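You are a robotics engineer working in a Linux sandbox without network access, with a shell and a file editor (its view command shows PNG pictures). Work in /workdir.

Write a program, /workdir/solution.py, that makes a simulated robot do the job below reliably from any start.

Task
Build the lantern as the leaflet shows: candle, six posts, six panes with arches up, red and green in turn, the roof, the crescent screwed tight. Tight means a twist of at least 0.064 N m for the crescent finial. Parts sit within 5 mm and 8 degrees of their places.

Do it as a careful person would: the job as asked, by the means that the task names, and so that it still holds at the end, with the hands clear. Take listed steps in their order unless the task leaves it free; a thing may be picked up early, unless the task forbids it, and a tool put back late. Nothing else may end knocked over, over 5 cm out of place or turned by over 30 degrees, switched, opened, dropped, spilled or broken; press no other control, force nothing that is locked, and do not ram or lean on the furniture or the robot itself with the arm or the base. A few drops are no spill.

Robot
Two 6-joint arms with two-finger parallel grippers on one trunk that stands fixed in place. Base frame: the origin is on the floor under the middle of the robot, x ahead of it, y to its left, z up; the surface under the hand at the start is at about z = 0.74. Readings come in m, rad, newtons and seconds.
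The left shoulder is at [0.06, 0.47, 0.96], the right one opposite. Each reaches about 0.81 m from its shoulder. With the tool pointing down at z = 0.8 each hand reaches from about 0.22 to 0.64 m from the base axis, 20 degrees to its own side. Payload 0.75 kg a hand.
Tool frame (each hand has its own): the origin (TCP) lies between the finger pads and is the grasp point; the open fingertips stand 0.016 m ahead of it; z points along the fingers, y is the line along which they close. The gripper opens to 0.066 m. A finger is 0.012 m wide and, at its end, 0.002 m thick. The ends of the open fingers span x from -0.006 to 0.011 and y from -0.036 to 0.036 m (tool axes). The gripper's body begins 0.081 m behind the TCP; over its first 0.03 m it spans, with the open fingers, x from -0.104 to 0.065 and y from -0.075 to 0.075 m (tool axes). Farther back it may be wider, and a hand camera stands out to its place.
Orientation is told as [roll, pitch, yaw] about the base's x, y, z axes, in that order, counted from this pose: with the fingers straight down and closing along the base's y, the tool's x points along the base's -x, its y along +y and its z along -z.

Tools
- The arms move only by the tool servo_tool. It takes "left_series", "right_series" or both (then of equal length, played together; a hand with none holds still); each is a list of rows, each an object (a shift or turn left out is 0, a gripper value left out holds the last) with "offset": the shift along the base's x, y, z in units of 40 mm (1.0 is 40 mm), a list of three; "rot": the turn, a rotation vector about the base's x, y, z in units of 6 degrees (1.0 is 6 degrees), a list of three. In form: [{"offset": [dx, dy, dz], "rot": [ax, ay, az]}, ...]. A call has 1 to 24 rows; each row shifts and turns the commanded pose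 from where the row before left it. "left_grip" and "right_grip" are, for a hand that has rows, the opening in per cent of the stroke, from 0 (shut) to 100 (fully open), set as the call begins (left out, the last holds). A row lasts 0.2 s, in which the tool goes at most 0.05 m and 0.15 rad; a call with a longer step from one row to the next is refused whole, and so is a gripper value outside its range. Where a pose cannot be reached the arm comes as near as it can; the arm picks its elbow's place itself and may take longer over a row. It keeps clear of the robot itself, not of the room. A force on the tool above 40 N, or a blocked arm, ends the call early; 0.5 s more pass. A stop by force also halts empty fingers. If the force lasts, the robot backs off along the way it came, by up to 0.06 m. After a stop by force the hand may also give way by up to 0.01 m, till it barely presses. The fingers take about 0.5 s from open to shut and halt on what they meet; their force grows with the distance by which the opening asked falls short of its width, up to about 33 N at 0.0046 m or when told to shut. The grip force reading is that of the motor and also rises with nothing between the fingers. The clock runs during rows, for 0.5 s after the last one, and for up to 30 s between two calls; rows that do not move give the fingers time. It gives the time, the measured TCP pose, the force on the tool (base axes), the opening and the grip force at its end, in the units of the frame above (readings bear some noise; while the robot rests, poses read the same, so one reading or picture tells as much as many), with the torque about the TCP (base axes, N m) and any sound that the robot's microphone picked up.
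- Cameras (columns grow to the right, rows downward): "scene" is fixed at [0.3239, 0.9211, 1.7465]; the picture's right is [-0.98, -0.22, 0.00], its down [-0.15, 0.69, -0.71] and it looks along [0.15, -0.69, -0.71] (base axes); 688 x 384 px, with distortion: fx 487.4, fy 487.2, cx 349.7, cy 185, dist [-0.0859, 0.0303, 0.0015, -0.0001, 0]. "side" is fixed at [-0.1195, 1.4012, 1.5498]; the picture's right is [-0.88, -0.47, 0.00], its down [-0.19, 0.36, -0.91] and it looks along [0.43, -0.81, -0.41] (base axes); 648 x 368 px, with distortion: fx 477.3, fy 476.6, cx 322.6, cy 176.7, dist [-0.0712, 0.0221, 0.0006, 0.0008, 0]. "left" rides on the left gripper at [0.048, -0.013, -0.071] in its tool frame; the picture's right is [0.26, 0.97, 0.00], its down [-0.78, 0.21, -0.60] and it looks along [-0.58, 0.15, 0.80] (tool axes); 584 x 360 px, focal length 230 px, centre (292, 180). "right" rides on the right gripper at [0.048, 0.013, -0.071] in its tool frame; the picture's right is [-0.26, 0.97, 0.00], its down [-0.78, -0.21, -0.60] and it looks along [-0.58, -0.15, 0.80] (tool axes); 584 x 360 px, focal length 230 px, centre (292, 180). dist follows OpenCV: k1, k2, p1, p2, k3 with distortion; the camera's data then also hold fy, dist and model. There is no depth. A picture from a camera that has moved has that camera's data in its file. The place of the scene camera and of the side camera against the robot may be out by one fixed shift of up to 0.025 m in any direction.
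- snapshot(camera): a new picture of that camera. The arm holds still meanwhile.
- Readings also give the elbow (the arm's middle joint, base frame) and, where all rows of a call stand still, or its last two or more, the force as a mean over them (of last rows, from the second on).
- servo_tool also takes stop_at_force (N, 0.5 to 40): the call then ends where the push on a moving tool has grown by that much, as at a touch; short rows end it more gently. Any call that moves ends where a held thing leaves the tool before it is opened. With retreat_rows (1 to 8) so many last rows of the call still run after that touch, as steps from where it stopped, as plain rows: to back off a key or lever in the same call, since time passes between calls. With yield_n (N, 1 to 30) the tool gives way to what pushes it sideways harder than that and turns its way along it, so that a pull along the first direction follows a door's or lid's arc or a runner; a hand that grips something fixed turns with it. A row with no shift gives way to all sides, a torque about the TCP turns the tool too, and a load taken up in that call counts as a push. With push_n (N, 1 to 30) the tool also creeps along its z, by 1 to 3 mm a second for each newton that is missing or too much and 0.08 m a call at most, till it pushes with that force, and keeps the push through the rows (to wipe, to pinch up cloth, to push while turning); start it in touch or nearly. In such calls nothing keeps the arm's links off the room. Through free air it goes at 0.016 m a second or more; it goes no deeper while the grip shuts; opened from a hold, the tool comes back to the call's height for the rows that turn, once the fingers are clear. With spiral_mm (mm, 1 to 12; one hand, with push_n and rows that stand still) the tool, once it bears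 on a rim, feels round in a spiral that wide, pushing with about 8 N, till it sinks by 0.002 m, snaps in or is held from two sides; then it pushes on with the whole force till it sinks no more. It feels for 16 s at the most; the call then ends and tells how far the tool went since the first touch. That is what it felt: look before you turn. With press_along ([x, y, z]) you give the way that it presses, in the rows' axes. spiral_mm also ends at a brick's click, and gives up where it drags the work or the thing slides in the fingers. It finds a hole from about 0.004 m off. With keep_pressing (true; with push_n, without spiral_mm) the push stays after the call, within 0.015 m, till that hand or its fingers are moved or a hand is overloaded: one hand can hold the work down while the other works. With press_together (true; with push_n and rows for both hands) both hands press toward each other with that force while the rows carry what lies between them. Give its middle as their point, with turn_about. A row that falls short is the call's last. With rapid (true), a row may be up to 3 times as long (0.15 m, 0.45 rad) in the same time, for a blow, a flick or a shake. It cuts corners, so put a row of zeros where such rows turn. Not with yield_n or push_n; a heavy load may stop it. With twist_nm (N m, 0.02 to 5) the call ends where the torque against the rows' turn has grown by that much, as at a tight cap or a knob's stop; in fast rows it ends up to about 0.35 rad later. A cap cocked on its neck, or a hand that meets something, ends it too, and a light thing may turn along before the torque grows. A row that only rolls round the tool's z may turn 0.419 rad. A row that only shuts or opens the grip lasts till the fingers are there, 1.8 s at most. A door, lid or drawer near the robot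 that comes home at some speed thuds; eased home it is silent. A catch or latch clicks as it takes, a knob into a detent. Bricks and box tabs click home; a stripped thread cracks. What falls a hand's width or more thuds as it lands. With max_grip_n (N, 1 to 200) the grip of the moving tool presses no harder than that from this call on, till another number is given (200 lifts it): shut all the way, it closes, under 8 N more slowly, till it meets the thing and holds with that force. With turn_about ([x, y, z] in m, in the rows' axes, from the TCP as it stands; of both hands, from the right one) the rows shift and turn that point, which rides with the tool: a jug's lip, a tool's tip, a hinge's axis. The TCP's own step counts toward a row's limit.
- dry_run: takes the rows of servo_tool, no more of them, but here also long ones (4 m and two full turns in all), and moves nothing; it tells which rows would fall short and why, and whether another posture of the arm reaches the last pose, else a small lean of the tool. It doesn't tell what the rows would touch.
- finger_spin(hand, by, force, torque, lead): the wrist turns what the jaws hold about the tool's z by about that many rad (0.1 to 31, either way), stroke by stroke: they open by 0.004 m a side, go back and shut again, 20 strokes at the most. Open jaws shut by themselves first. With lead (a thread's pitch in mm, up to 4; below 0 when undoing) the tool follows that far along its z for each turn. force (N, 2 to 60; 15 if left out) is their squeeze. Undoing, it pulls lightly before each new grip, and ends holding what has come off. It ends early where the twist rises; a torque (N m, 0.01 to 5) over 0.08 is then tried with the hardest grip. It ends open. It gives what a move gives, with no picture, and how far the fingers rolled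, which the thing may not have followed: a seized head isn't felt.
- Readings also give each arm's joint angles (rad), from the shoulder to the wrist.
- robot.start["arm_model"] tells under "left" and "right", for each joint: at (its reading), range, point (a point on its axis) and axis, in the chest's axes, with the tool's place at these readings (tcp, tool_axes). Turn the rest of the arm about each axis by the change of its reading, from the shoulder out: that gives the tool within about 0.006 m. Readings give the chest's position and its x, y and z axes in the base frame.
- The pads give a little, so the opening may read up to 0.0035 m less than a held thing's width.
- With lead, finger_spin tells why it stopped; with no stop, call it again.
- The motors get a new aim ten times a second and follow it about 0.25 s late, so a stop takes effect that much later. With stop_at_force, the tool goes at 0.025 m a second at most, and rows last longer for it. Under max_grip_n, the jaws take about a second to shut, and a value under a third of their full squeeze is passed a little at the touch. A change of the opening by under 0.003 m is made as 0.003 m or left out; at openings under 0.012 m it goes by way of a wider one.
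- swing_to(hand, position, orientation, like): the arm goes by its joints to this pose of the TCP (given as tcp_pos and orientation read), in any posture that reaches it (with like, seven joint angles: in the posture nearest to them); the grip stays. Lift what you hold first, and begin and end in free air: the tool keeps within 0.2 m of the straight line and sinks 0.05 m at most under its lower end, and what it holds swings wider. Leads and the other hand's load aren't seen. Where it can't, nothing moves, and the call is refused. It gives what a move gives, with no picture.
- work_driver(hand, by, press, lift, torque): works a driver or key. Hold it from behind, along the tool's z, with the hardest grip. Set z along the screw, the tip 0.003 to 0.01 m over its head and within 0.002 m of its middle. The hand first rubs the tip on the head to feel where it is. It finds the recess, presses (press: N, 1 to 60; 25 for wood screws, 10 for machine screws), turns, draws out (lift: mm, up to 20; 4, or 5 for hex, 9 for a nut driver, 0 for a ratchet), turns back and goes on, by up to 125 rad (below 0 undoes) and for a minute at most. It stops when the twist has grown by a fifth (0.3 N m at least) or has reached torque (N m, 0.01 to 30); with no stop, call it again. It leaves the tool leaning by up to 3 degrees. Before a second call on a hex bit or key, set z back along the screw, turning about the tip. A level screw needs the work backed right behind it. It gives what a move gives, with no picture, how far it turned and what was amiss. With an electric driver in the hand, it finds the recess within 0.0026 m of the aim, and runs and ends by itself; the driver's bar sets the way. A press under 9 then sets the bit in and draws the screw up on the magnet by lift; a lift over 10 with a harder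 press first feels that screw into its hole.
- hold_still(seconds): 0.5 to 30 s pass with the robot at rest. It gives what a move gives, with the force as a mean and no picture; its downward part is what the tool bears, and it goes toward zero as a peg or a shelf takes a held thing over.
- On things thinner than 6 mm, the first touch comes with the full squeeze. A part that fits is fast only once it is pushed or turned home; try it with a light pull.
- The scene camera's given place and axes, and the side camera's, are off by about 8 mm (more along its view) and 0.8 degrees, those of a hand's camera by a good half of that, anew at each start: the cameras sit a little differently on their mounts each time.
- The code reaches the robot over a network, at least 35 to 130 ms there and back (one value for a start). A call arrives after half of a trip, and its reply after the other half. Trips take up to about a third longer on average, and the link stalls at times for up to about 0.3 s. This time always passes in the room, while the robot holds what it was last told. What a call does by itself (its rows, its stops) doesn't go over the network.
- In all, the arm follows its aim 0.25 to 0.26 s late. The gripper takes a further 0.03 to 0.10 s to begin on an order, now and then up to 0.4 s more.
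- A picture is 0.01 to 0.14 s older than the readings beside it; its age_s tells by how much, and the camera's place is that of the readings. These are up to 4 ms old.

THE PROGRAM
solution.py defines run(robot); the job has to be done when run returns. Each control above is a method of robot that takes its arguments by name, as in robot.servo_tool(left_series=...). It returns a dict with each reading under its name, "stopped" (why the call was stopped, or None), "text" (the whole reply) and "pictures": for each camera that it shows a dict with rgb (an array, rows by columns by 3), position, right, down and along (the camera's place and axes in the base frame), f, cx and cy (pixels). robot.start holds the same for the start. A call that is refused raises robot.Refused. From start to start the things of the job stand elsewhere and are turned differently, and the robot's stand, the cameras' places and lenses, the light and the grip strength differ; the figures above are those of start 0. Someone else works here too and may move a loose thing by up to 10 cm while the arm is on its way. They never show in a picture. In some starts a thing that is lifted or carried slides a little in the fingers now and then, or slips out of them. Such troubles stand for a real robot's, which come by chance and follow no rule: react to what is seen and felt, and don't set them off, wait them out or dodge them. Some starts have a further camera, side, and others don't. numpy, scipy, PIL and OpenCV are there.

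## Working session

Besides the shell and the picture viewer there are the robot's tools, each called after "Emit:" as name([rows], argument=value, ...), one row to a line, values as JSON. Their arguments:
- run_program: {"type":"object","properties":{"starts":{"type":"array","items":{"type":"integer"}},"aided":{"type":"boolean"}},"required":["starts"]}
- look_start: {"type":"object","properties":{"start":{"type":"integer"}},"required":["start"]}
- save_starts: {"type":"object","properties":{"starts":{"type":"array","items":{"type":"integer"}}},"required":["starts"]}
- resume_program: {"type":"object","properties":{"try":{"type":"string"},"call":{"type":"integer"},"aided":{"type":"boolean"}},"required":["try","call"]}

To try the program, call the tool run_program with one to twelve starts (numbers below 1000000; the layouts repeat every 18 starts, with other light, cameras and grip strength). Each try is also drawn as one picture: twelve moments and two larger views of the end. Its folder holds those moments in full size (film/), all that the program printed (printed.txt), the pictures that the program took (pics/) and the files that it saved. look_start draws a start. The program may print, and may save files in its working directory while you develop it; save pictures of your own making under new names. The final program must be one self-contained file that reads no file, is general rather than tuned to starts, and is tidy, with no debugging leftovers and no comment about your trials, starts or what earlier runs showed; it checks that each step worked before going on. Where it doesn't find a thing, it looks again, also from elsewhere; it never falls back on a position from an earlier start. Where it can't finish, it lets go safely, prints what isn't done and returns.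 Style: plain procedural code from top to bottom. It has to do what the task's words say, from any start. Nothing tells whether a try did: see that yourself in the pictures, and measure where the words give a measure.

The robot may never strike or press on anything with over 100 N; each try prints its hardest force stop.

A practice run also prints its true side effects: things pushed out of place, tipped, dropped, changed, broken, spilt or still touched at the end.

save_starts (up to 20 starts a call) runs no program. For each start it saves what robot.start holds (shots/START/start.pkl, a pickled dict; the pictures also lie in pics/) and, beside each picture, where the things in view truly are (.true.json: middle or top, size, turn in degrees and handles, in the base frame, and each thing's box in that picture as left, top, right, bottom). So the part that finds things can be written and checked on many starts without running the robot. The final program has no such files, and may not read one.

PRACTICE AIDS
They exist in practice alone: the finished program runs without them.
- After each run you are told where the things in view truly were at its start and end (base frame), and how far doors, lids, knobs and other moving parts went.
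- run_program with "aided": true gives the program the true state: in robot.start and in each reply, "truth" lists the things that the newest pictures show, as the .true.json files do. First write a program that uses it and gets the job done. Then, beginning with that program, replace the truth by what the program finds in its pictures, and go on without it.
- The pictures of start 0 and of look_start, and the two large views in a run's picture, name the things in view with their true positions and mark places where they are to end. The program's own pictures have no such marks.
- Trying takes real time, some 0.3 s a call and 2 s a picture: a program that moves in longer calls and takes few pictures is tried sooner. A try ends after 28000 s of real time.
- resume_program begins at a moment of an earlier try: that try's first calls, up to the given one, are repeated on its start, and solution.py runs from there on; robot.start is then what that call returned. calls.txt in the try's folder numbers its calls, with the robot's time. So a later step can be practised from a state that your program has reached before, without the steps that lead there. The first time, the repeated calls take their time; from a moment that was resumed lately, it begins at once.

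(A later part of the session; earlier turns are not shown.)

```bash
cd /workdir; cat src/80_steps.py src/85_screw.py
```

```text
# ---------------------------------------------------------------- putting the parts together

# How deep a part sinks into its seat.
RIM = {"candle": WELL_TOP - BASE_FLOOR, "post": SOCKET_TOP - BASE_FLOOR, "roof": 0.012,
       "red pane": SLOT_TOP - BASE_FLOOR, "green pane": SLOT_TOP - BASE_FLOOR}
ROOF_SEAT = shift(z=0.115)
SEATS = {}  # of the parts that are built in
BLUR = 0.0005  # a part's foot that is known no better than this is looked at from elsewhere
# A pane's way in from the side, led by the round sockets: how far before its slot and above the slot's floor.
PANE_ENTRY = [(0.0335, 0.04), (0.0155, 0.036), (0.012, 0.027), (0.0105, 0.021), (0.0095, 0.0175), (0.0065, 0.0172), (0, 0.017)]


def tool_for(name, support, place):
    """The tool's pose that brings what it holds to a place on a support."""
    return where(support) @ place @ inverse(FRAMES[name].local)


def off_seat(name, support, seat):
    """How far a thing is from a seat, along the seat's axes."""
    return (inverse(seat) @ relate(name, support)[0])[:3, 3]


def is_seated(name, support, seat):
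    """Whether a thing, or one of its likenesses, sits in a seat; it cannot truly be lower than that."""
    kind = FRAMES[name].kind
    steps = np.array([to_step(inverse(seat) @ relate(name, support)[0] @ same) for same in SAME_LOOK[kind]])
    if kind in ("post", "candle", "crescent"):
        steps[:, 5] *= 0.1
    step = steps[length(steps[:, 3:]).argmin()]
    note("seat", name, mm(step))
    return length(step[:2]) < 0.0035 and -0.008 < step[2] < 0.0035 and length(step[3:]) < 0.11


def watch(hand, name, support):
    """Looks with both cameras at a thing that a hand works on and at its support, from elsewhere if need be."""
    seen = {*look(hand, support, name), *look(OTHER[hand], support, name)}
    for size in (0.002, 0.006):
        for missing in {name, support} - seen:
            slacken(missing, size)
            seen |= inspect(OTHER[hand], missing, *{name, support} - {missing})
    if {name, support} - seen:
        raise Trouble(f"the {FRAMES[name].kind} cannot be seen over the {support}")


def bring_over(name, support, place):
    """Carries a held thing to a place over its support, and the other hand to where it sees both."""
    hand = FRAMES[name].parent
    travel(hand, joints_for(hand, tool_for(name, support, place)))
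    slacken(name, 0.0007)
    look(hand, support, name)
    inspect(OTHER[hand], name, support)


def hover(name, support, place, tolerance):
    """Holds a thing at a place over its support, as both cameras see it."""
    hand, foot = FRAMES[name].parent, FRAMES[name].local[:3, 3]
    settle(hand, tool_for(name, support, place), foot, 0.003, 0.06)
    watch(hand, name, support)
    line_up(hand, tool_for(name, support, place), foot, tolerance, 3)


def wiggle_down(name, support, seat):
    """Works a snug thing down to its seat by pressing it round in small circles."""
    for index in range(10):
        if off_seat(name, support, seat)[2] < 0.0015:
            break
        push_to(FRAMES[name].parent, tool_for(name, support, pose(turn(Z * 2 * index) @ (0.0012, 0, -0.002 - 0.0005 * index)) @ seat))
        note("  wiggle", mm(off_seat(name, support, seat)))


def feel_down(name, support, seat):
    """Lowers a thing past the rim of its seat in short steps, lined up anew for each; on the rim it feels round."""
    hand, rim, stalls = FRAMES[name].parent, RIM[FRAMES[name].kind], 0
    while stalls < 7 and (height := off_seat(name, support, seat)[2]) > rim - 0.0025:
        aim = pose(turn(Z * 2.4 * stalls) @ (0.0004 * stalls, 0, height)) @ seat
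        line_up(hand, tool_for(name, support, aim), FRAMES[name].local[:3, 3], 0.0005, 2)
        before = mm(off_seat(name, support, seat))
        push_to(hand, tool_for(name, support, shift(z=-0.003 - 0.0005 * stalls) @ aim))
        stalls += off_seat(name, support, seat)[2] > height - 0.001
        note("  feel", stalls, before, mm(off_seat(name, support, seat)))
    return stalls < 7


def lower_in(name, support, seat):
    """Lowers a thing that hangs just over its seat into it; tells whether it is seen to be there."""
    hand, kind = FRAMES[name].parent, FRAMES[name].kind
    if feel_down(name, support, seat):
        push_to(hand, tool_for(name, support, shift(z=-0.001) @ seat))
        note("  down", mm(off_seat(name, support, seat)), LINK.reply[hand + "_ft_force"])
    if kind == "candle":
        wiggle_down(name, support, seat)
    slacken(name, 0.001)
    watch(hand, name, support)
    miss = off_seat(name, support, seat)
    note("  seen", mm(miss))
    return length(miss[:2]) < 0.0035 and miss[2] < max(0.0045, 0.55 * RIM[kind])


def way_in(name, support, seat):
    """The places by which a held thing comes to just over its seat: the far, the near, the watched one and any more."""
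    hand, kind = FRAMES[name].parent, FRAMES[name].kind
    if support != "base" or not kind.endswith("pane"):
        return [shift(z=RIM[kind] + height) @ seat for height in (0.018, 0.012, 0.005)]
    outside = np.sign(seat[:3, 1] @ seat[:3, 3])
    ways = [[seat @ shift(0, side * across, height) for across, height in PANE_ENTRY] for side in (outside, -outside)]
    return min(ways, key=lambda way: 0.4 * (way is ways[1]) + strain(joints_for(hand, tool_for(name, support, way[1]))))


def insert(name, support, seat):
    """Puts a held thing into a seat and lets go of it."""
    hand = FRAMES[name].parent
    far, near, watched, *more = way_in(name, support, seat)
    note("insert", name, hand, joints_for(hand, tool_for(name, support, seat)))
    bring_over(name, support, far)
    for _ in range(4):
        move_straight(hand, tool_for(name, support, near))
        hover(name, support, watched, 0.001)
        if all(settle(hand, tool_for(name, support, place), FRAMES[name].local[:3, 3], 0.0012) < 0.004 for place in more):
            if more:
                watch(hand, name, support)
            if np.linalg.eigvalsh(doubt(name, support)[:2, :2]).max() > BLUR ** 2:
                note("blurred")
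                inspect(OTHER[hand], name, support)
            note("hover", name, mm(off_seat(name, support, seat)))
            if lower_in(name, support, seat):
                return release(name, support, seat)
        relax(hand)
        move_straight(hand, shift(z=max(0.005, watched[2, 3] - relate(name, support)[0][2, 3])) @ where(hand), 0.04)
        slacken(name, 0.001)
    raise Trouble(f"the {FRAMES[name].kind} does not go into its seat")


def expect_in(name, support, seat):
    put(name, support, seat, spread((0.001, 0.001, 0.002), (0.02, 0.02, 0.03)))


def release(name, support, seat):
    """Lets go of a thing in its seat and looks how it stands."""
    hand = FRAMES[name].parent
    relax(hand)
    let_go(hand, ARMS[hand].opening + 0.0013, support)
    expect_in(name, support, seat)
    slacken(support, 0.0005)
    if name not in look(OTHER[hand], support, name) + look(hand, support, name):
        find(name)


def sits_right(name, seat):
    """Whether a part sits in its seat in the base; if it does not seem to, a fresh look decides."""
    if FRAMES[name].parent == "base" and not is_seated(name, "base", seat):
        expect_in(name, "base", seat)
        find(name)
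    return FRAMES[name].parent == "base" and is_seated(name, "base", seat)


def spare_parts(kind):
    """The parts of a kind that are not built in, first those that have left their rack; if one is held, only that one."""
    names = sorted((name for name, frame in FRAMES.items() if frame.kind == kind and name not in SEATS), key=is_at_home)
    return [name for name in names if FRAMES[name].parent in HANDS] or names


def install(kind, seat):
    """Puts a candle, post, pane or roof into its seat in the base."""
    name = spare_parts(kind)[0]
    if FRAMES[name].parent in ("mat", "base") and is_seated(name, "base", seat):  # it has fallen into place
        expect_in(name, "base", seat)
    else:
        name, goal = get_hold(spare_parts(kind), [where("base") @ seat])
        insert(name, "base", inverse(where("base")) @ goal)
    if not sits_right(name, seat):
        raise Trouble(f"the {kind} does not sit right")
    SEATS[name] = seat


def loose_parts():
    """Looks the lantern over with both hands; returns the kinds and seats of the parts that have left them."""
    for name in SEATS:
        slacken(name, 0.0005)
    for hand in HANDS:
        if inspect(hand, "base", *list(SEATS)[-3:]):
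            look(hand, *SEATS)
    loose = [name for name, seat in SEATS.items() if not sits_right(name, seat)]
    return [(FRAMES[name].kind, SEATS.pop(name)) for name in loose]


# ---------------------------------------------------------------- making room


def site_cost(spot):
    """How ill a spot on the mat suits the lantern: the left hand is to come straight down on its top."""
    left, right = (length(apply(where("mat"), spot)[:2] - SHOULDER[hand][:2]) for hand in HANDS)
    return 5 * max(left, 0.505) + 5 * max(0, 0.45 - left) + right + 2 * max(0, 0.085 - within_mat(spot))


def building_place():
    """The best pose on the mat that the base can be drawn to; None if it is hardly better than where it is."""
    here, room = FRAMES["base"].local, on_mat("base", "crescent")
    margin, enough = min(0.008, gap([(SHAPES["base"], here)], room)), site_cost(here[:3, 3]) - 0.07
    spots = [spot for spot in CELLS[::2, ::2].reshape(-1, 3) if within_mat(spot) > 0.058 and site_cost(spot) < enough]
    places = (pose(spot, here[:3, :3]) @ spin(Z, yaw) for spot in sorted(spots, key=site_cost) for yaw in (0, 0.15, -0.15, 0.3, -0.3, 0.45, -0.45))
    return next((place for place in places if all(gap([(SHAPES["base"], on_way)], room) > margin for on_way in way_to(place)[::-1])), None)


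def way_to(place, spacing=0.02):
    """The base's poses on the mat, on its straight way to a place."""
    here = FRAMES["base"].local
    step = to_step(inverse(here) @ place)
    count = 3 + int(length(step[:3]) / spacing)
    return [here @ from_step(step * index / count) for index in range(1, count + 1)]


def free_places(name, keep_clear=()):
    """Poses in which a thing can rest on the mat as it did, well away from other things and some more points.

    What stands upright is put near the left hand, which then needs no help with it.
    """
    shape, local = shape_of(name), FRAMES[name].home[1]
    taken = np.vstack([on_mat(name).cloud, *keep_clear])[:, :2]
    spots = CELLS[::7, ::7].reshape(-1, 3)
    spots = [spot for spot in spots if within_mat(spot) > shape.radius + 0.005]
    shoulder = apply(inverse(where("mat")), SHOULDER["left" if local[2, 2] > 0.9 else "right"])
    spots.sort(key=lambda spot: max(length((spot - shoulder)[:2]), 0.45) - 4 * min(length(taken - spot[:2]).min() - shape.radius, 0.07))
    return [where("mat") @ resting(shape, spin(Z, yaw) @ local, spot) for spot in spots[:3] for yaw in np.arange(6) * np.pi / 3]


def set_down(name, places):
    """Puts a thing at one of some places on the mat."""
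    goal = get_hold([name], places)[1]
    hand, grip = FRAMES[name].parent, inverse(FRAMES[name].local)
    travel(hand, joints_for(hand, shift(z=0.025) @ goal @ grip))
    move_straight(hand, shift(z=0.008) @ goal @ grip)
    push_to(hand, shift(z=-0.001) @ goal @ grip)
    relax(hand)
    let_go(hand, ARMS[hand].opening + 0.0013, "mat")
    put_on_mat(name, inverse(where("mat")) @ goal, 0.003)
    find(name)


def drag_grip(place):
    """The hand, grip and width with which to draw the base to a place; an arm pulls hardest toward its shoulder."""
    options = []
    for hand in HANDS:
        room = surroundings(hand, ["base", OTHER[hand]])
        for grip, same in product(GRIPS["base"], SAME_LOOK["base"]):
            start, end = (frame @ same @ grip.tool for frame in (where("base"), where("mat") @ place))
            way = unit((end - start)[:3, 3])
            cost = (tool_cost(hand, start, 0.01) + tool_cost(hand, end, 0.01) - way @ unit((start - where("base"))[:3, 3])
                    + 6 * abs(np.cross(start[:3, 3] - SHOULDER[hand], way)[2]))
            if cost < 8 and all(has_room(hand, tool, grip.width, room) for tool in (start, end)):
                options.append((cost, hand, same @ grip.tool, grip.width))
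    if not options:
        raise Trouble("no grip on the base is within reach")
    return min(options, key=lambda option: option[0])[1:]


def leave_base(hand):
    relax(hand)
    let_go(hand, GRIPS["base"][0].width, "mat")
    loosen("mat", spread((0, 0, 0.001), 0))
    local = FRAMES["base"].local
    put_on_mat("base", resting(SHAPES["base"], spin(Z, heading(local[:3, 0])), local[:3, 3]), 0.004)


def draw_base(place):
    """Draws the base over the mat by one of its slots, each joint's command ahead of it by as much as it lags."""
    hand, grip, width = drag_grip(place)
    note("base grip", hand, joints_for(hand, where("base") @ grip))
    stages = way_to(place, 0.012)
    take(hand, "base", grip, width)
    relax(hand)
    arm, sag = ARMS[hand], ARMS[hand].sag
    try:
        for stage in stages + [place]:
            goal = shift(z=0.001) @ where("mat") @ stage @ inverse(FRAMES["base"].local)
            push_to(hand, goal, 0.04)
            arm.sag = arm.sag + 0.7 * (arm.sent - arm.joints)
            note("drawn", mm((goal - where(hand))[:3, 3]), mm(ARMS[hand].sag - sag), LINK.reply[hand + "_ft_force"])
    finally:
        arm.sag = sag
    leave_base(hand)
    look(hand, "base")


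def lies_among(name, clouds):
    """Whether a thing lies among some points on the mat, or may do so because its place is not known."""
    shape = shape_of(name)
    return (FRAMES[name].parent != "mat"
            or length((np.vstack(clouds) - apply(FRAMES[name].local, shape.centre))[:, :2]).min() < shape.radius + 0.004)


def move_base():
    """Brings the base to where both hands can work on it; the crescent is first put out of its way."""
    for _ in range(3):
        find("base")
        place = building_place()
        note("base at", [round(length(where("base")[:2, 3] - SHOULDER[h][:2]), 3) for h in HANDS])
        if place is None:
            return
        note("building place", mm((where("mat") @ place)[:3, 3]), [round(length((where("mat") @ place)[:2, 3] - SHOULDER[h][:2]), 3) for h in HANDS])
        swept = [apply(on_way, SHAPES["base"].cloud) for on_way in way_to(place)]
        if FRAMES["crescent"].parent not in HANDS and lies_among("crescent", swept):
            find("crescent")
            FRAMES["crescent"].home = ("mat", FRAMES["crescent"].local)
        if FRAMES["crescent"].parent in HANDS or lies_among("crescent", swept):
            set_down("crescent", free_places("crescent", swept))
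            find("base")
        draw_base(place)
    find("base")


# ---------------------------------------------------------------- screwing the crescent on

PITCH = 0.001
NUT_SEAT = KNOB_TOP + 0.002  # where the pictures show the foot of a nut that is right down
THREAD_TOP = 0.007  # a nut lower than this has the stud in its hole
NEARLY_DOWN = 0.0018
MOON_OPENING = 0.046  # open fingers pass round the moon
STROKE_END = 2.7  # the wrist's angle at the end of a stroke
TIGHT = 0.22  # N m at the wrist's motor: the twist asked for, the joint's friction and the reading's noise, with room to spare


def on_stud(height):
    """The crescent's pose on the roof, turned as it is now, with its nut so high above its seat."""
    return shift(z=NUT_SEAT + height) @ spin(Z, heading(relate("crescent", "roof")[0][:3, 0]))


def nut_height():
    return relate("crescent", "roof")[0][2, 3] - NUT_SEAT


def screwing_hand():
    """The hand that can come straight down on the lantern's top."""
    tool = where("roof") @ shift(z=STUD_TOP + 0.015) @ SCREW_GRIP.tool
    hand = max(HANDS, key=lambda hand: joints_for(hand, tool)[2])
    if joints_for(hand, tool)[2] < LOWEST_JOINTS[2]:
        raise Trouble("the lantern's top is out of reach")
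    return hand


def get_moon(hand):
    """Gets the crescent's moon between a hand's fingers, with the nut's axis along them."""
    moon, nut = ([(grip.cost, grip, None) for grip in GRIPS["crescent"] if grip.width == width] for width in (SCREW_GRIP.width, 2 * NUT_RADIUS))
    if FRAMES["crescent"].parent not in HANDS:
        find("crescent")
        pick_up("crescent", {hand: moon, OTHER[hand]: []})
    for _ in range(6):
        local = FRAMES["crescent"].local
        if FRAMES["crescent"].parent != hand:
            hand_over("crescent", moon)
        elif ARMS[hand].opening < 0.005 and local[2, 2] < -np.cos(0.07) and length(local[:2, 3]) < 0.005:
            return
        else:
            hand_over("crescent", [option for option in nut if any(second_grips("crescent", option[1].tool, option[1].width, moon[:1]))])
    raise Trouble("the crescent does not come straight into the fingers")


def roll(hand, angle):
    """Turns the wrist about the fingers; the other joints keep their commands."""
    arm, count = ARMS[hand], 1 + int(abs(angle) / 0.145)
    step = np.eye(6)[5] * angle / count
    arm.sent = arm.sent + count * step
    servo(hand, [row for _ in range(count) for row in rows_to(hand, arm.aim + step)] + [{}])


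def twist(hand):
    """The torque with which the wrist turns clockwise."""
    return np.dot(LINK.reply[hand + "_moment"], -where(hand)[:3, 2])


def leave_moon(hand, height):
    """Opens the fingers on a crescent that sits on the stud."""
    place = on_stud(height)
    set_grip(hand, MOON_OPENING)
    relax(hand)
    put("crescent", "roof", place, spread((0.0003, 0.0003, 0.0007), (0.01, 0.01, 0.08)))
    loosen("roof", spread((0.001, 0.001, 0.0003), (0.003, 0.003, 0.04)))


def start_thread():
    """Sets the crescent on the stud and gives it its first half turn."""
    hand = screwing_hand()
    get_moon(hand)
    over = on_stud(0.028)
    over = over @ spin(Z, joints_for(hand, tool_for("crescent", "roof", over))[5] - STROKE_END + np.pi)
    ARMS[hand].palm = "turning palm"
    bring_over("crescent", "roof", over)
    for _ in range(5):
        move_straight(hand, tool_for("crescent", "roof", on_stud(0.02)))
        hover("crescent", "roof", on_stud(0.014), 0.0005)
        note("hover", mm(off_seat("crescent", "roof", on_stud(0))))
        for height in (0.007, 0.0):
            push_to(hand, tool_for("crescent", "roof", on_stud(height)))
        slacken("crescent", 0.001)
        watch(hand, "crescent", "roof")
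        note("down", mm(off_seat("crescent", "roof", on_stud(0))))
        if nut_height() < THREAD_TOP and length(off_seat("crescent", "roof", on_stud(0))[:2]) < 0.0025:
            break
        relax(hand)
        move_straight(hand, shift(z=0.014) @ where(hand), 0.04)
    else:
        raise Trouble("the crescent does not go onto the stud")
    height = nut_height()
    roll(hand, np.pi)
    leave_moon(hand, height - PITCH / 2)


def take_moon(hand):
    """Turns an open hand back and closes it on the moon of the crescent on the stud."""
    arm = ARMS[hand]
    grip = min((same @ SCREW_GRIP.tool for same in SAME_LOOK["crescent"]),
               key=lambda grip: wrap(joints_for(hand, where("crescent") @ grip)[5] + STROKE_END - np.pi))
    goal = joints_for(hand, where("crescent") @ grip)
    if length((where("crescent") @ grip - where(hand))[:3, 3]) > 0.008:
        travel(hand, goal, MOON_OPENING)
    else:
        roll(hand, goal[5] - arm.joints[5])
    watch(hand, "crescent", "roof")
    move_straight(hand, where("crescent") @ grip)
    line_up(hand, where("crescent") @ grip, np.zeros(3), 0.0007, 2)
    note("moon", mm(nut_height()), mm(to_step(inverse(grip) @ relate(hand, "crescent")[0])), "roof", roof_turn())
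    for _ in range(3):
        set_grip(hand, 0)
        if 0.0007 < arm.opening < 0.004:
            return
        higher = 0.003 if arm.opening > 0.0007 else -0.003
        note("  regrip", mm(arm.opening))
        set_grip(hand, 0.016)
        move_straight(hand, shift(z=higher) @ where(hand))
    set_grip(hand, MOON_OPENING)
    raise Trouble(f"the {hand} hand missed the moon")


def turn_moon(hand, angle):
    """Turns the crescent clockwise."""
    before = ARMS[hand].joints[5]
    roll(hand, angle)
    turned = ARMS[hand].joints[5] - before
    FRAMES["crescent"].local = FRAMES["crescent"].local @ spin(Z, -turned) @ shift(z=-PITCH * turned / (2 * np.pi))


def roof_turn():
    """How far the roof is turned anticlockwise from its seat."""
    return wrap(heading(relate("roof", "base")[0][:3, 0]), np.pi / 3)


def tighten():
    """Screws the crescent down, half a turn at a time and slowly at the end, till the twist is there."""
    hand = screwing_hand()
    ARMS[hand].palm = "turning palm"
    for _ in range(20):
        take_moon(hand)
        relax(hand)
        push_to(hand, shift(z=-0.004) @ where(hand))
        while ARMS[hand].joints[5] < STROKE_END - 0.05 and twist(hand) < TIGHT:
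            step = 0.05 if twist(hand) > TIGHT / 2 else 0.16 if nut_height() < NEARLY_DOWN else 1.1
            turn_moon(hand, min(step, STROKE_END - ARMS[hand].joints[5]))
            note("  turn", ARMS[hand].joints[5], twist(hand), mm(ARMS[hand].opening))
        tight = twist(hand) >= TIGHT
        leave_moon(hand, max(nut_height(), -0.0005))
        if tight:
            watch(hand, "crescent", "roof")
            note("tight", mm(nut_height()), roof_turn())
            if nut_height() < NEARLY_DOWN:
                return
    raise Trouble("the crescent does not come tight")


def straighten_roof():
    """Tightening drags the roof round on its posts; a far smaller twist turns it back."""
    hand = screwing_hand()
    for _ in range(3):
        look(OTHER[hand], "base", "roof")
        if abs(roof_turn()) < 0.05:
            return
        take_moon(hand)
        relax(hand)
        back, before = roof_turn(), heading(on_stud(0)[:3, 0])
        roll(hand, back)
        note("  back", back, twist(hand))
        FRAMES["roof"].local = FRAMES["roof"].local @ spin(Z, -back)
        leave_moon(hand, nut_height())
        watch(hand, "crescent", "roof")
        note("straightened", roof_turn(), wrap(heading(on_stud(0)[:3, 0]) - before))
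        if wrap(heading(on_stud(0)[:3, 0]) - before) > 0.06:
            tighten()
```

```bash
cd /workdir; cat dev/hooks.py dev/dropper.py dev/e20.py dev/full.py; cat dev/ls.sh; (timeout 500 python3 dev/dry.py 3 9 2>&1 | tail -20)
```

```text
# ======== development hooks
import pickle as _pk, time as _tm, json as _js, glob as _gl, os as _os, traceback as _tb
np.set_printoptions(precision=2,suppress=True,linewidth=200)
_LOG=open('log.txt','a'); _N=[0]; _CALL=[0]; _T0=_tm.time()
def log(*a): print(f"[{LINK.reply['time_s']:6.1f} c{_CALL[0]}]",*a,file=_LOG,flush=True)
def _state(): return dict(FRAMES=FRAMES,ARMS=ARMS,cov=BELIEF.cov,outline=BELIEF.mat_outline,SEATS=SEATS)
def _restore(s):
    FRAMES.clear(); FRAMES.update(s['FRAMES']); ARMS.clear(); ARMS.update(s['ARMS']); BELIEF.cov=s['cov']
    [vars(f).__setitem__('sighting',(0,0)) for f in FRAMES.values()]; [vars(a).setdefault('palm','palm') for a in ARMS.values()]; BELIEF.mat_outline=s.get('outline'); SEATS.update(s.get('SEATS',{})); BELIEF.tints=s.get('tints',{})
_new_shot=new_shot
def new_shot(hand,picture):
    s=_new_shot(hand,picture); _N[0]+=1; s.n=_N[0]; _os.makedirs('s',exist_ok=True)
    st=_state(); st['cov']=st['cov'].astype(np.float64)
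    _pk.dump(dict(hand=hand,pic={k:v for k,v in picture.items() if k!='rgb'},png=cv2.imencode('.png',picture['rgb'])[1],state=st,t=LINK.reply['time_s'],call=_CALL[0]),open(f's/{s.n}.pkl','wb'))
    return s
class _Rb:
    def __init__(s,rb): s._rb=rb; s.start=rb.start; s.Refused=rb.Refused; s.truth=rb.start.get('truth')
    def __getattr__(s,k):
        f=getattr(s._rb,k)
        def g(**a):
            r=f(**a); _CALL[0]+=1
            if r.get('truth'): s.truth=r['truth']
            if r.get('stopped'): log('STOPPED',k,r['stopped'])
            snd=[l for l in str(r.get('text')).split('\n') if 'sound' in l.lower() or 'heard' in l.lower()]
            if snd: log('SOUND',snd)
            return r
        return g
def mm(v): return (np.asarray(v)*1e3).round(2)
def checkpoint(tag): _pk.dump(dict(_state(),tints=BELIEF.tints,call=_CALL[0],n=_N[0]),open(f'cp_{tag}.pkl','wb')); log('CHECKPOINT',tag,'call',_CALL[0])
def resume(robot,path):
    LINK.robot=_Rb(robot); LINK.lenses=_pk.load(open("/workdir/dev/lenses.pkl","rb")); reset_belief(); s=_pk.load(open(path,'rb')); _restore(s); _CALL[0]=s['call']; take_readings(robot.start)
def start_no(): return int(_os.getcwd().split('start')[-1].split('_')[0])
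KIND={'lantern base':'base','battery candle':'candle','brass post':'post','red pane':'red pane','green pane':'green pane','lantern roof':'roof','crescent finial':'crescent'}
def truth_list(s):
    L=[]
    for f in _gl.glob(f'/workdir/shots/{s%18}/pics/*.true.json'):
        for t in _js.load(open(f))['things']:
            if t['name'] in KIND and not any(length(np.array(t['centre'])-u['centre'])<.004 for u in L): L.append(t)
    return L
def from_truth(L,sig=1.):
    M=inverse(FRAMES['mat'].local); G=lambda n:[t for t in L if t['name'].endswith(n)]
    for n,k in (('base','base'),('roof','roof'),('candle','candle')):
        t=G(n)[0]; add_frame(k,'mat',M@shift(*t['centre'][:2],.752)@spin(Z,np.radians(t['yaw'])),spread((.001*sig,.001*sig,.0001),(.001,.001,.01*sig)),k)
    for n,k,PL in (('post','post rack',POST_PLACES),('pane','pane rack',PANE_PLACES)):
        c=np.mean([t['centre'] for t in G(n)],0); yaw=np.radians(np.median([t['yaw'] for t in G(n)])+90)
        T=shift(c[0],c[1],.752)@spin(Z,wrap(yaw,np.pi)); add_frame(k,'mat',M@T,spread((.002*sig,.002*sig,.0001),(.001,.001,.01*sig)),k)
        for i,p in enumerate(PL):
            t=min(G(n),key=lambda t:length((T@p)[:2,3]-t['centre'][:2]))
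            add_frame(f'{n} {i}',k,p,spread((.0005,.0005,.0002),(.025,.01 if n=='pane' else .025,.02)),KIND[t['name']])
    t=G('finial')[0]; c=np.array(t['centre'])
    if t['tilt']<20: add_frame('crescent','mat',M@shift(c[0],c[1],.752)@spin(Z,np.radians(t['yaw'])),spread((.002,.002,.0001),(.002,.002,.03)),'crescent')
    else:
        add_frame('crescent','mat',M@pose(c)@spin(Z,np.radians(t['yaw']))@spin(X,np.radians(t['tilt']))@shift(z=-.0285),spread(.002,.03),'crescent')

_run=None
def guarded(f):
    def g(robot):
        try: f(robot)
        except Exception: log(_tb.format_exc()); print('FAILED',_tb.format_exc().strip().split('\n')[-1])
    return g
def note(*a): log(*[np.round(x,2) if isinstance(x,(float,np.floating)) else x for x in a])
def log_fit(shot,name,fit,moved):
    log('  shot',shot.n,shot.hand,name,'none' if fit is None else f"{'' if merit(fit)>=GOOD_FIT else 'X'}{fit.quality:.2f}/{len(fit.trust)}/s{fit.surprise:.1f}{' MOVED' if moved else ''}")
_servo=servo
def servo(hand,rows,opening=None,**o):
    try: _servo(hand,rows,opening,**o)
    finally: print(_CALL[0],hand,len(rows),*np.r_[ARMS[hand].joints,ARMS[hand].aim,ARMS[hand].sag,ARMS[hand].opening,LINK.reply[hand+'_ft_force']].round(4),file=_SV,flush=True)
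_SV=open('servo.txt','a')
def truth_note(tag,kinds=None):
    L=LINK.robot.truth
    if not L: return
    L=L['things'] if isinstance(L,dict) else L
    b=[t for t in L if t['name']=='lantern base']
    if not b: return
    b=b[0]; out=[]
    for t in L:
        d=np.array(t['centre'])-b['centre']
        if t is not b and t['name'] in KIND and length(d[:2])<.09 and (kinds is None or KIND[t['name']] in kinds):
            out.append(f"{KIND[t['name']][:3]} r{length(d[:2])*1e3:.0f} z{t['centre'][2]*1e3:.0f} t{t['tilt']}"+(f" y{(t['yaw']-b['yaw']+30)%60-30:.0f}" if 'roof' in t['name'] else ''))
    log('TRUTH',tag,b['centre'][:2],'; '.join(out))
_is_seated=is_seated
def is_seated(name,support,seat): truth_note(name,[FRAMES[name].kind]); return _is_seated(name,support,seat)
# ======== development: lets go of chosen things on their way
ARMED={}; _RNG=np.random.default_rng(start_no() if 'start' in _os.getcwd() else 0)
def thing_truth(kind):
    L=LINK.robot.truth
    if not L: return []
    L=L['things'] if isinstance(L,dict) else L
    return [t for t in L if KIND.get(t['name'])==kind]
_servo2=servo
def servo(hand,rows,opening=None,**o):
    name=held_by(hand); kind=name and FRAMES[name].kind
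    if kind in ARMED and opening is None and ARMS[OTHER[hand]].opening>0.017:
        moving=sum(bool(r) for r in rows)
        if ARMED[kind]<moving:
            k=ARMED.pop(kind); arm=ARMS[hand]
            if k: _servo2(hand,rows[:k])
            log('DROP',name,hand,mm(relate(name,'mat')[0][:3,3]),where(name)[:3,2])
            _servo2(hand,[{}]*4,arm.opening+0.009)
            arm.aim=arm.sent=arm.joints; swing(hand,balance(hand,arm.joints)[0])
            raise Trouble('let go for practice')
        ARMED[kind]-=moving
    _servo2(hand,rows,opening,**o)
_PLAN={}
_install=install
def install(kind,seat):
    key=(kind[-4:],sum(FRAMES[n].kind[-4:]==kind[-4:] for n in SEATS))
    if key in _PLAN: ARMED[kind]=_PLAN.pop(key)
    _install(kind,seat); ARMED.pop(kind,0)
_start_thread=start_thread
def start_thread():
    if 'crescent' in _PLAN: ARMED['crescent']=_PLAN.pop('crescent')
    _start_thread(); ARMED.pop('crescent',0)
_search_part=search_part
def search_part(name):
    checkpoint(f'search{_N[0]}')
    try: _search_part(name)
    finally:
        L=thing_truth(FRAMES[name].kind); c=apply(where(name),shape_of(name).centre)
        if L: t=min(L,key=lambda t:length(c-t['centre'])); log('TRUE',name,mm(t['centre']),t['tilt'])
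_attempt=attempt
def attempt(step,*a):
    try: return _attempt(step,*a)
    except Exception: checkpoint('failed'); raise
_run=run
def run(robot):
    s=start_no(); rows=lambda:int(_RNG.integers(7,16))
    _PLAN['post',int(_RNG.integers(6))]=rows(); _PLAN['pane',int(_RNG.integers(6))]=rows()
    _PLAN[[('ndle',0),'crescent',('roof',0),'crescent'][s%4]]=rows()
    print(_PLAN); _run(_Rb(robot))
run=guarded(run)
_run=run
def run(robot): _run(_Rb(robot))
run=guarded(run)
#!/bin/bash
# ls.sh run [pattern-to-drop]
grep -v "^\[.*\]   shot" /workdir/runs/$1/log.txt | sed 's/np.float64//g; s/  */ /g' | grep -v "${2:-zzzz}" | cut -c1-${W:-170}
3 cpu 92 sim 698 shots 210 | caR0.4 e1.0 | [0.511, 0.574, 0.19] | poL0.4 e1.3 poL0.2 e1.2 poL0.2 e1.3 poL0.0 e1.4 poL0.0 e1.5 poL0.0 e1.6 | paR1.0 > e1.6 paR1.0 > e1.2 paR0.4 e1.3 paR0.2 e1.1 paR0.0 e1.2 paR0.2 e1.3 | roL0.2 e1.3 | crR0.1 > thread | |
9 cpu 83 sim 658 shots 208 | caL0.4 e1.2 | [0.506, 0.598, 0.16] | poL0.2 e1.1 poL0.2 e1.2 poL0.0 e1.2 poL0.0 e1.3 poL0.0 e1.6 poL0.0 e1.6 | paR1.0 > e1.8 paR0.6 e1.0 paR0.4 e1.3 paR0.6 e1.1 paR0.4 e1.3 paR0.0 e1.1 | roL0.2 e1.4 | crR0.3 > thread | |
```

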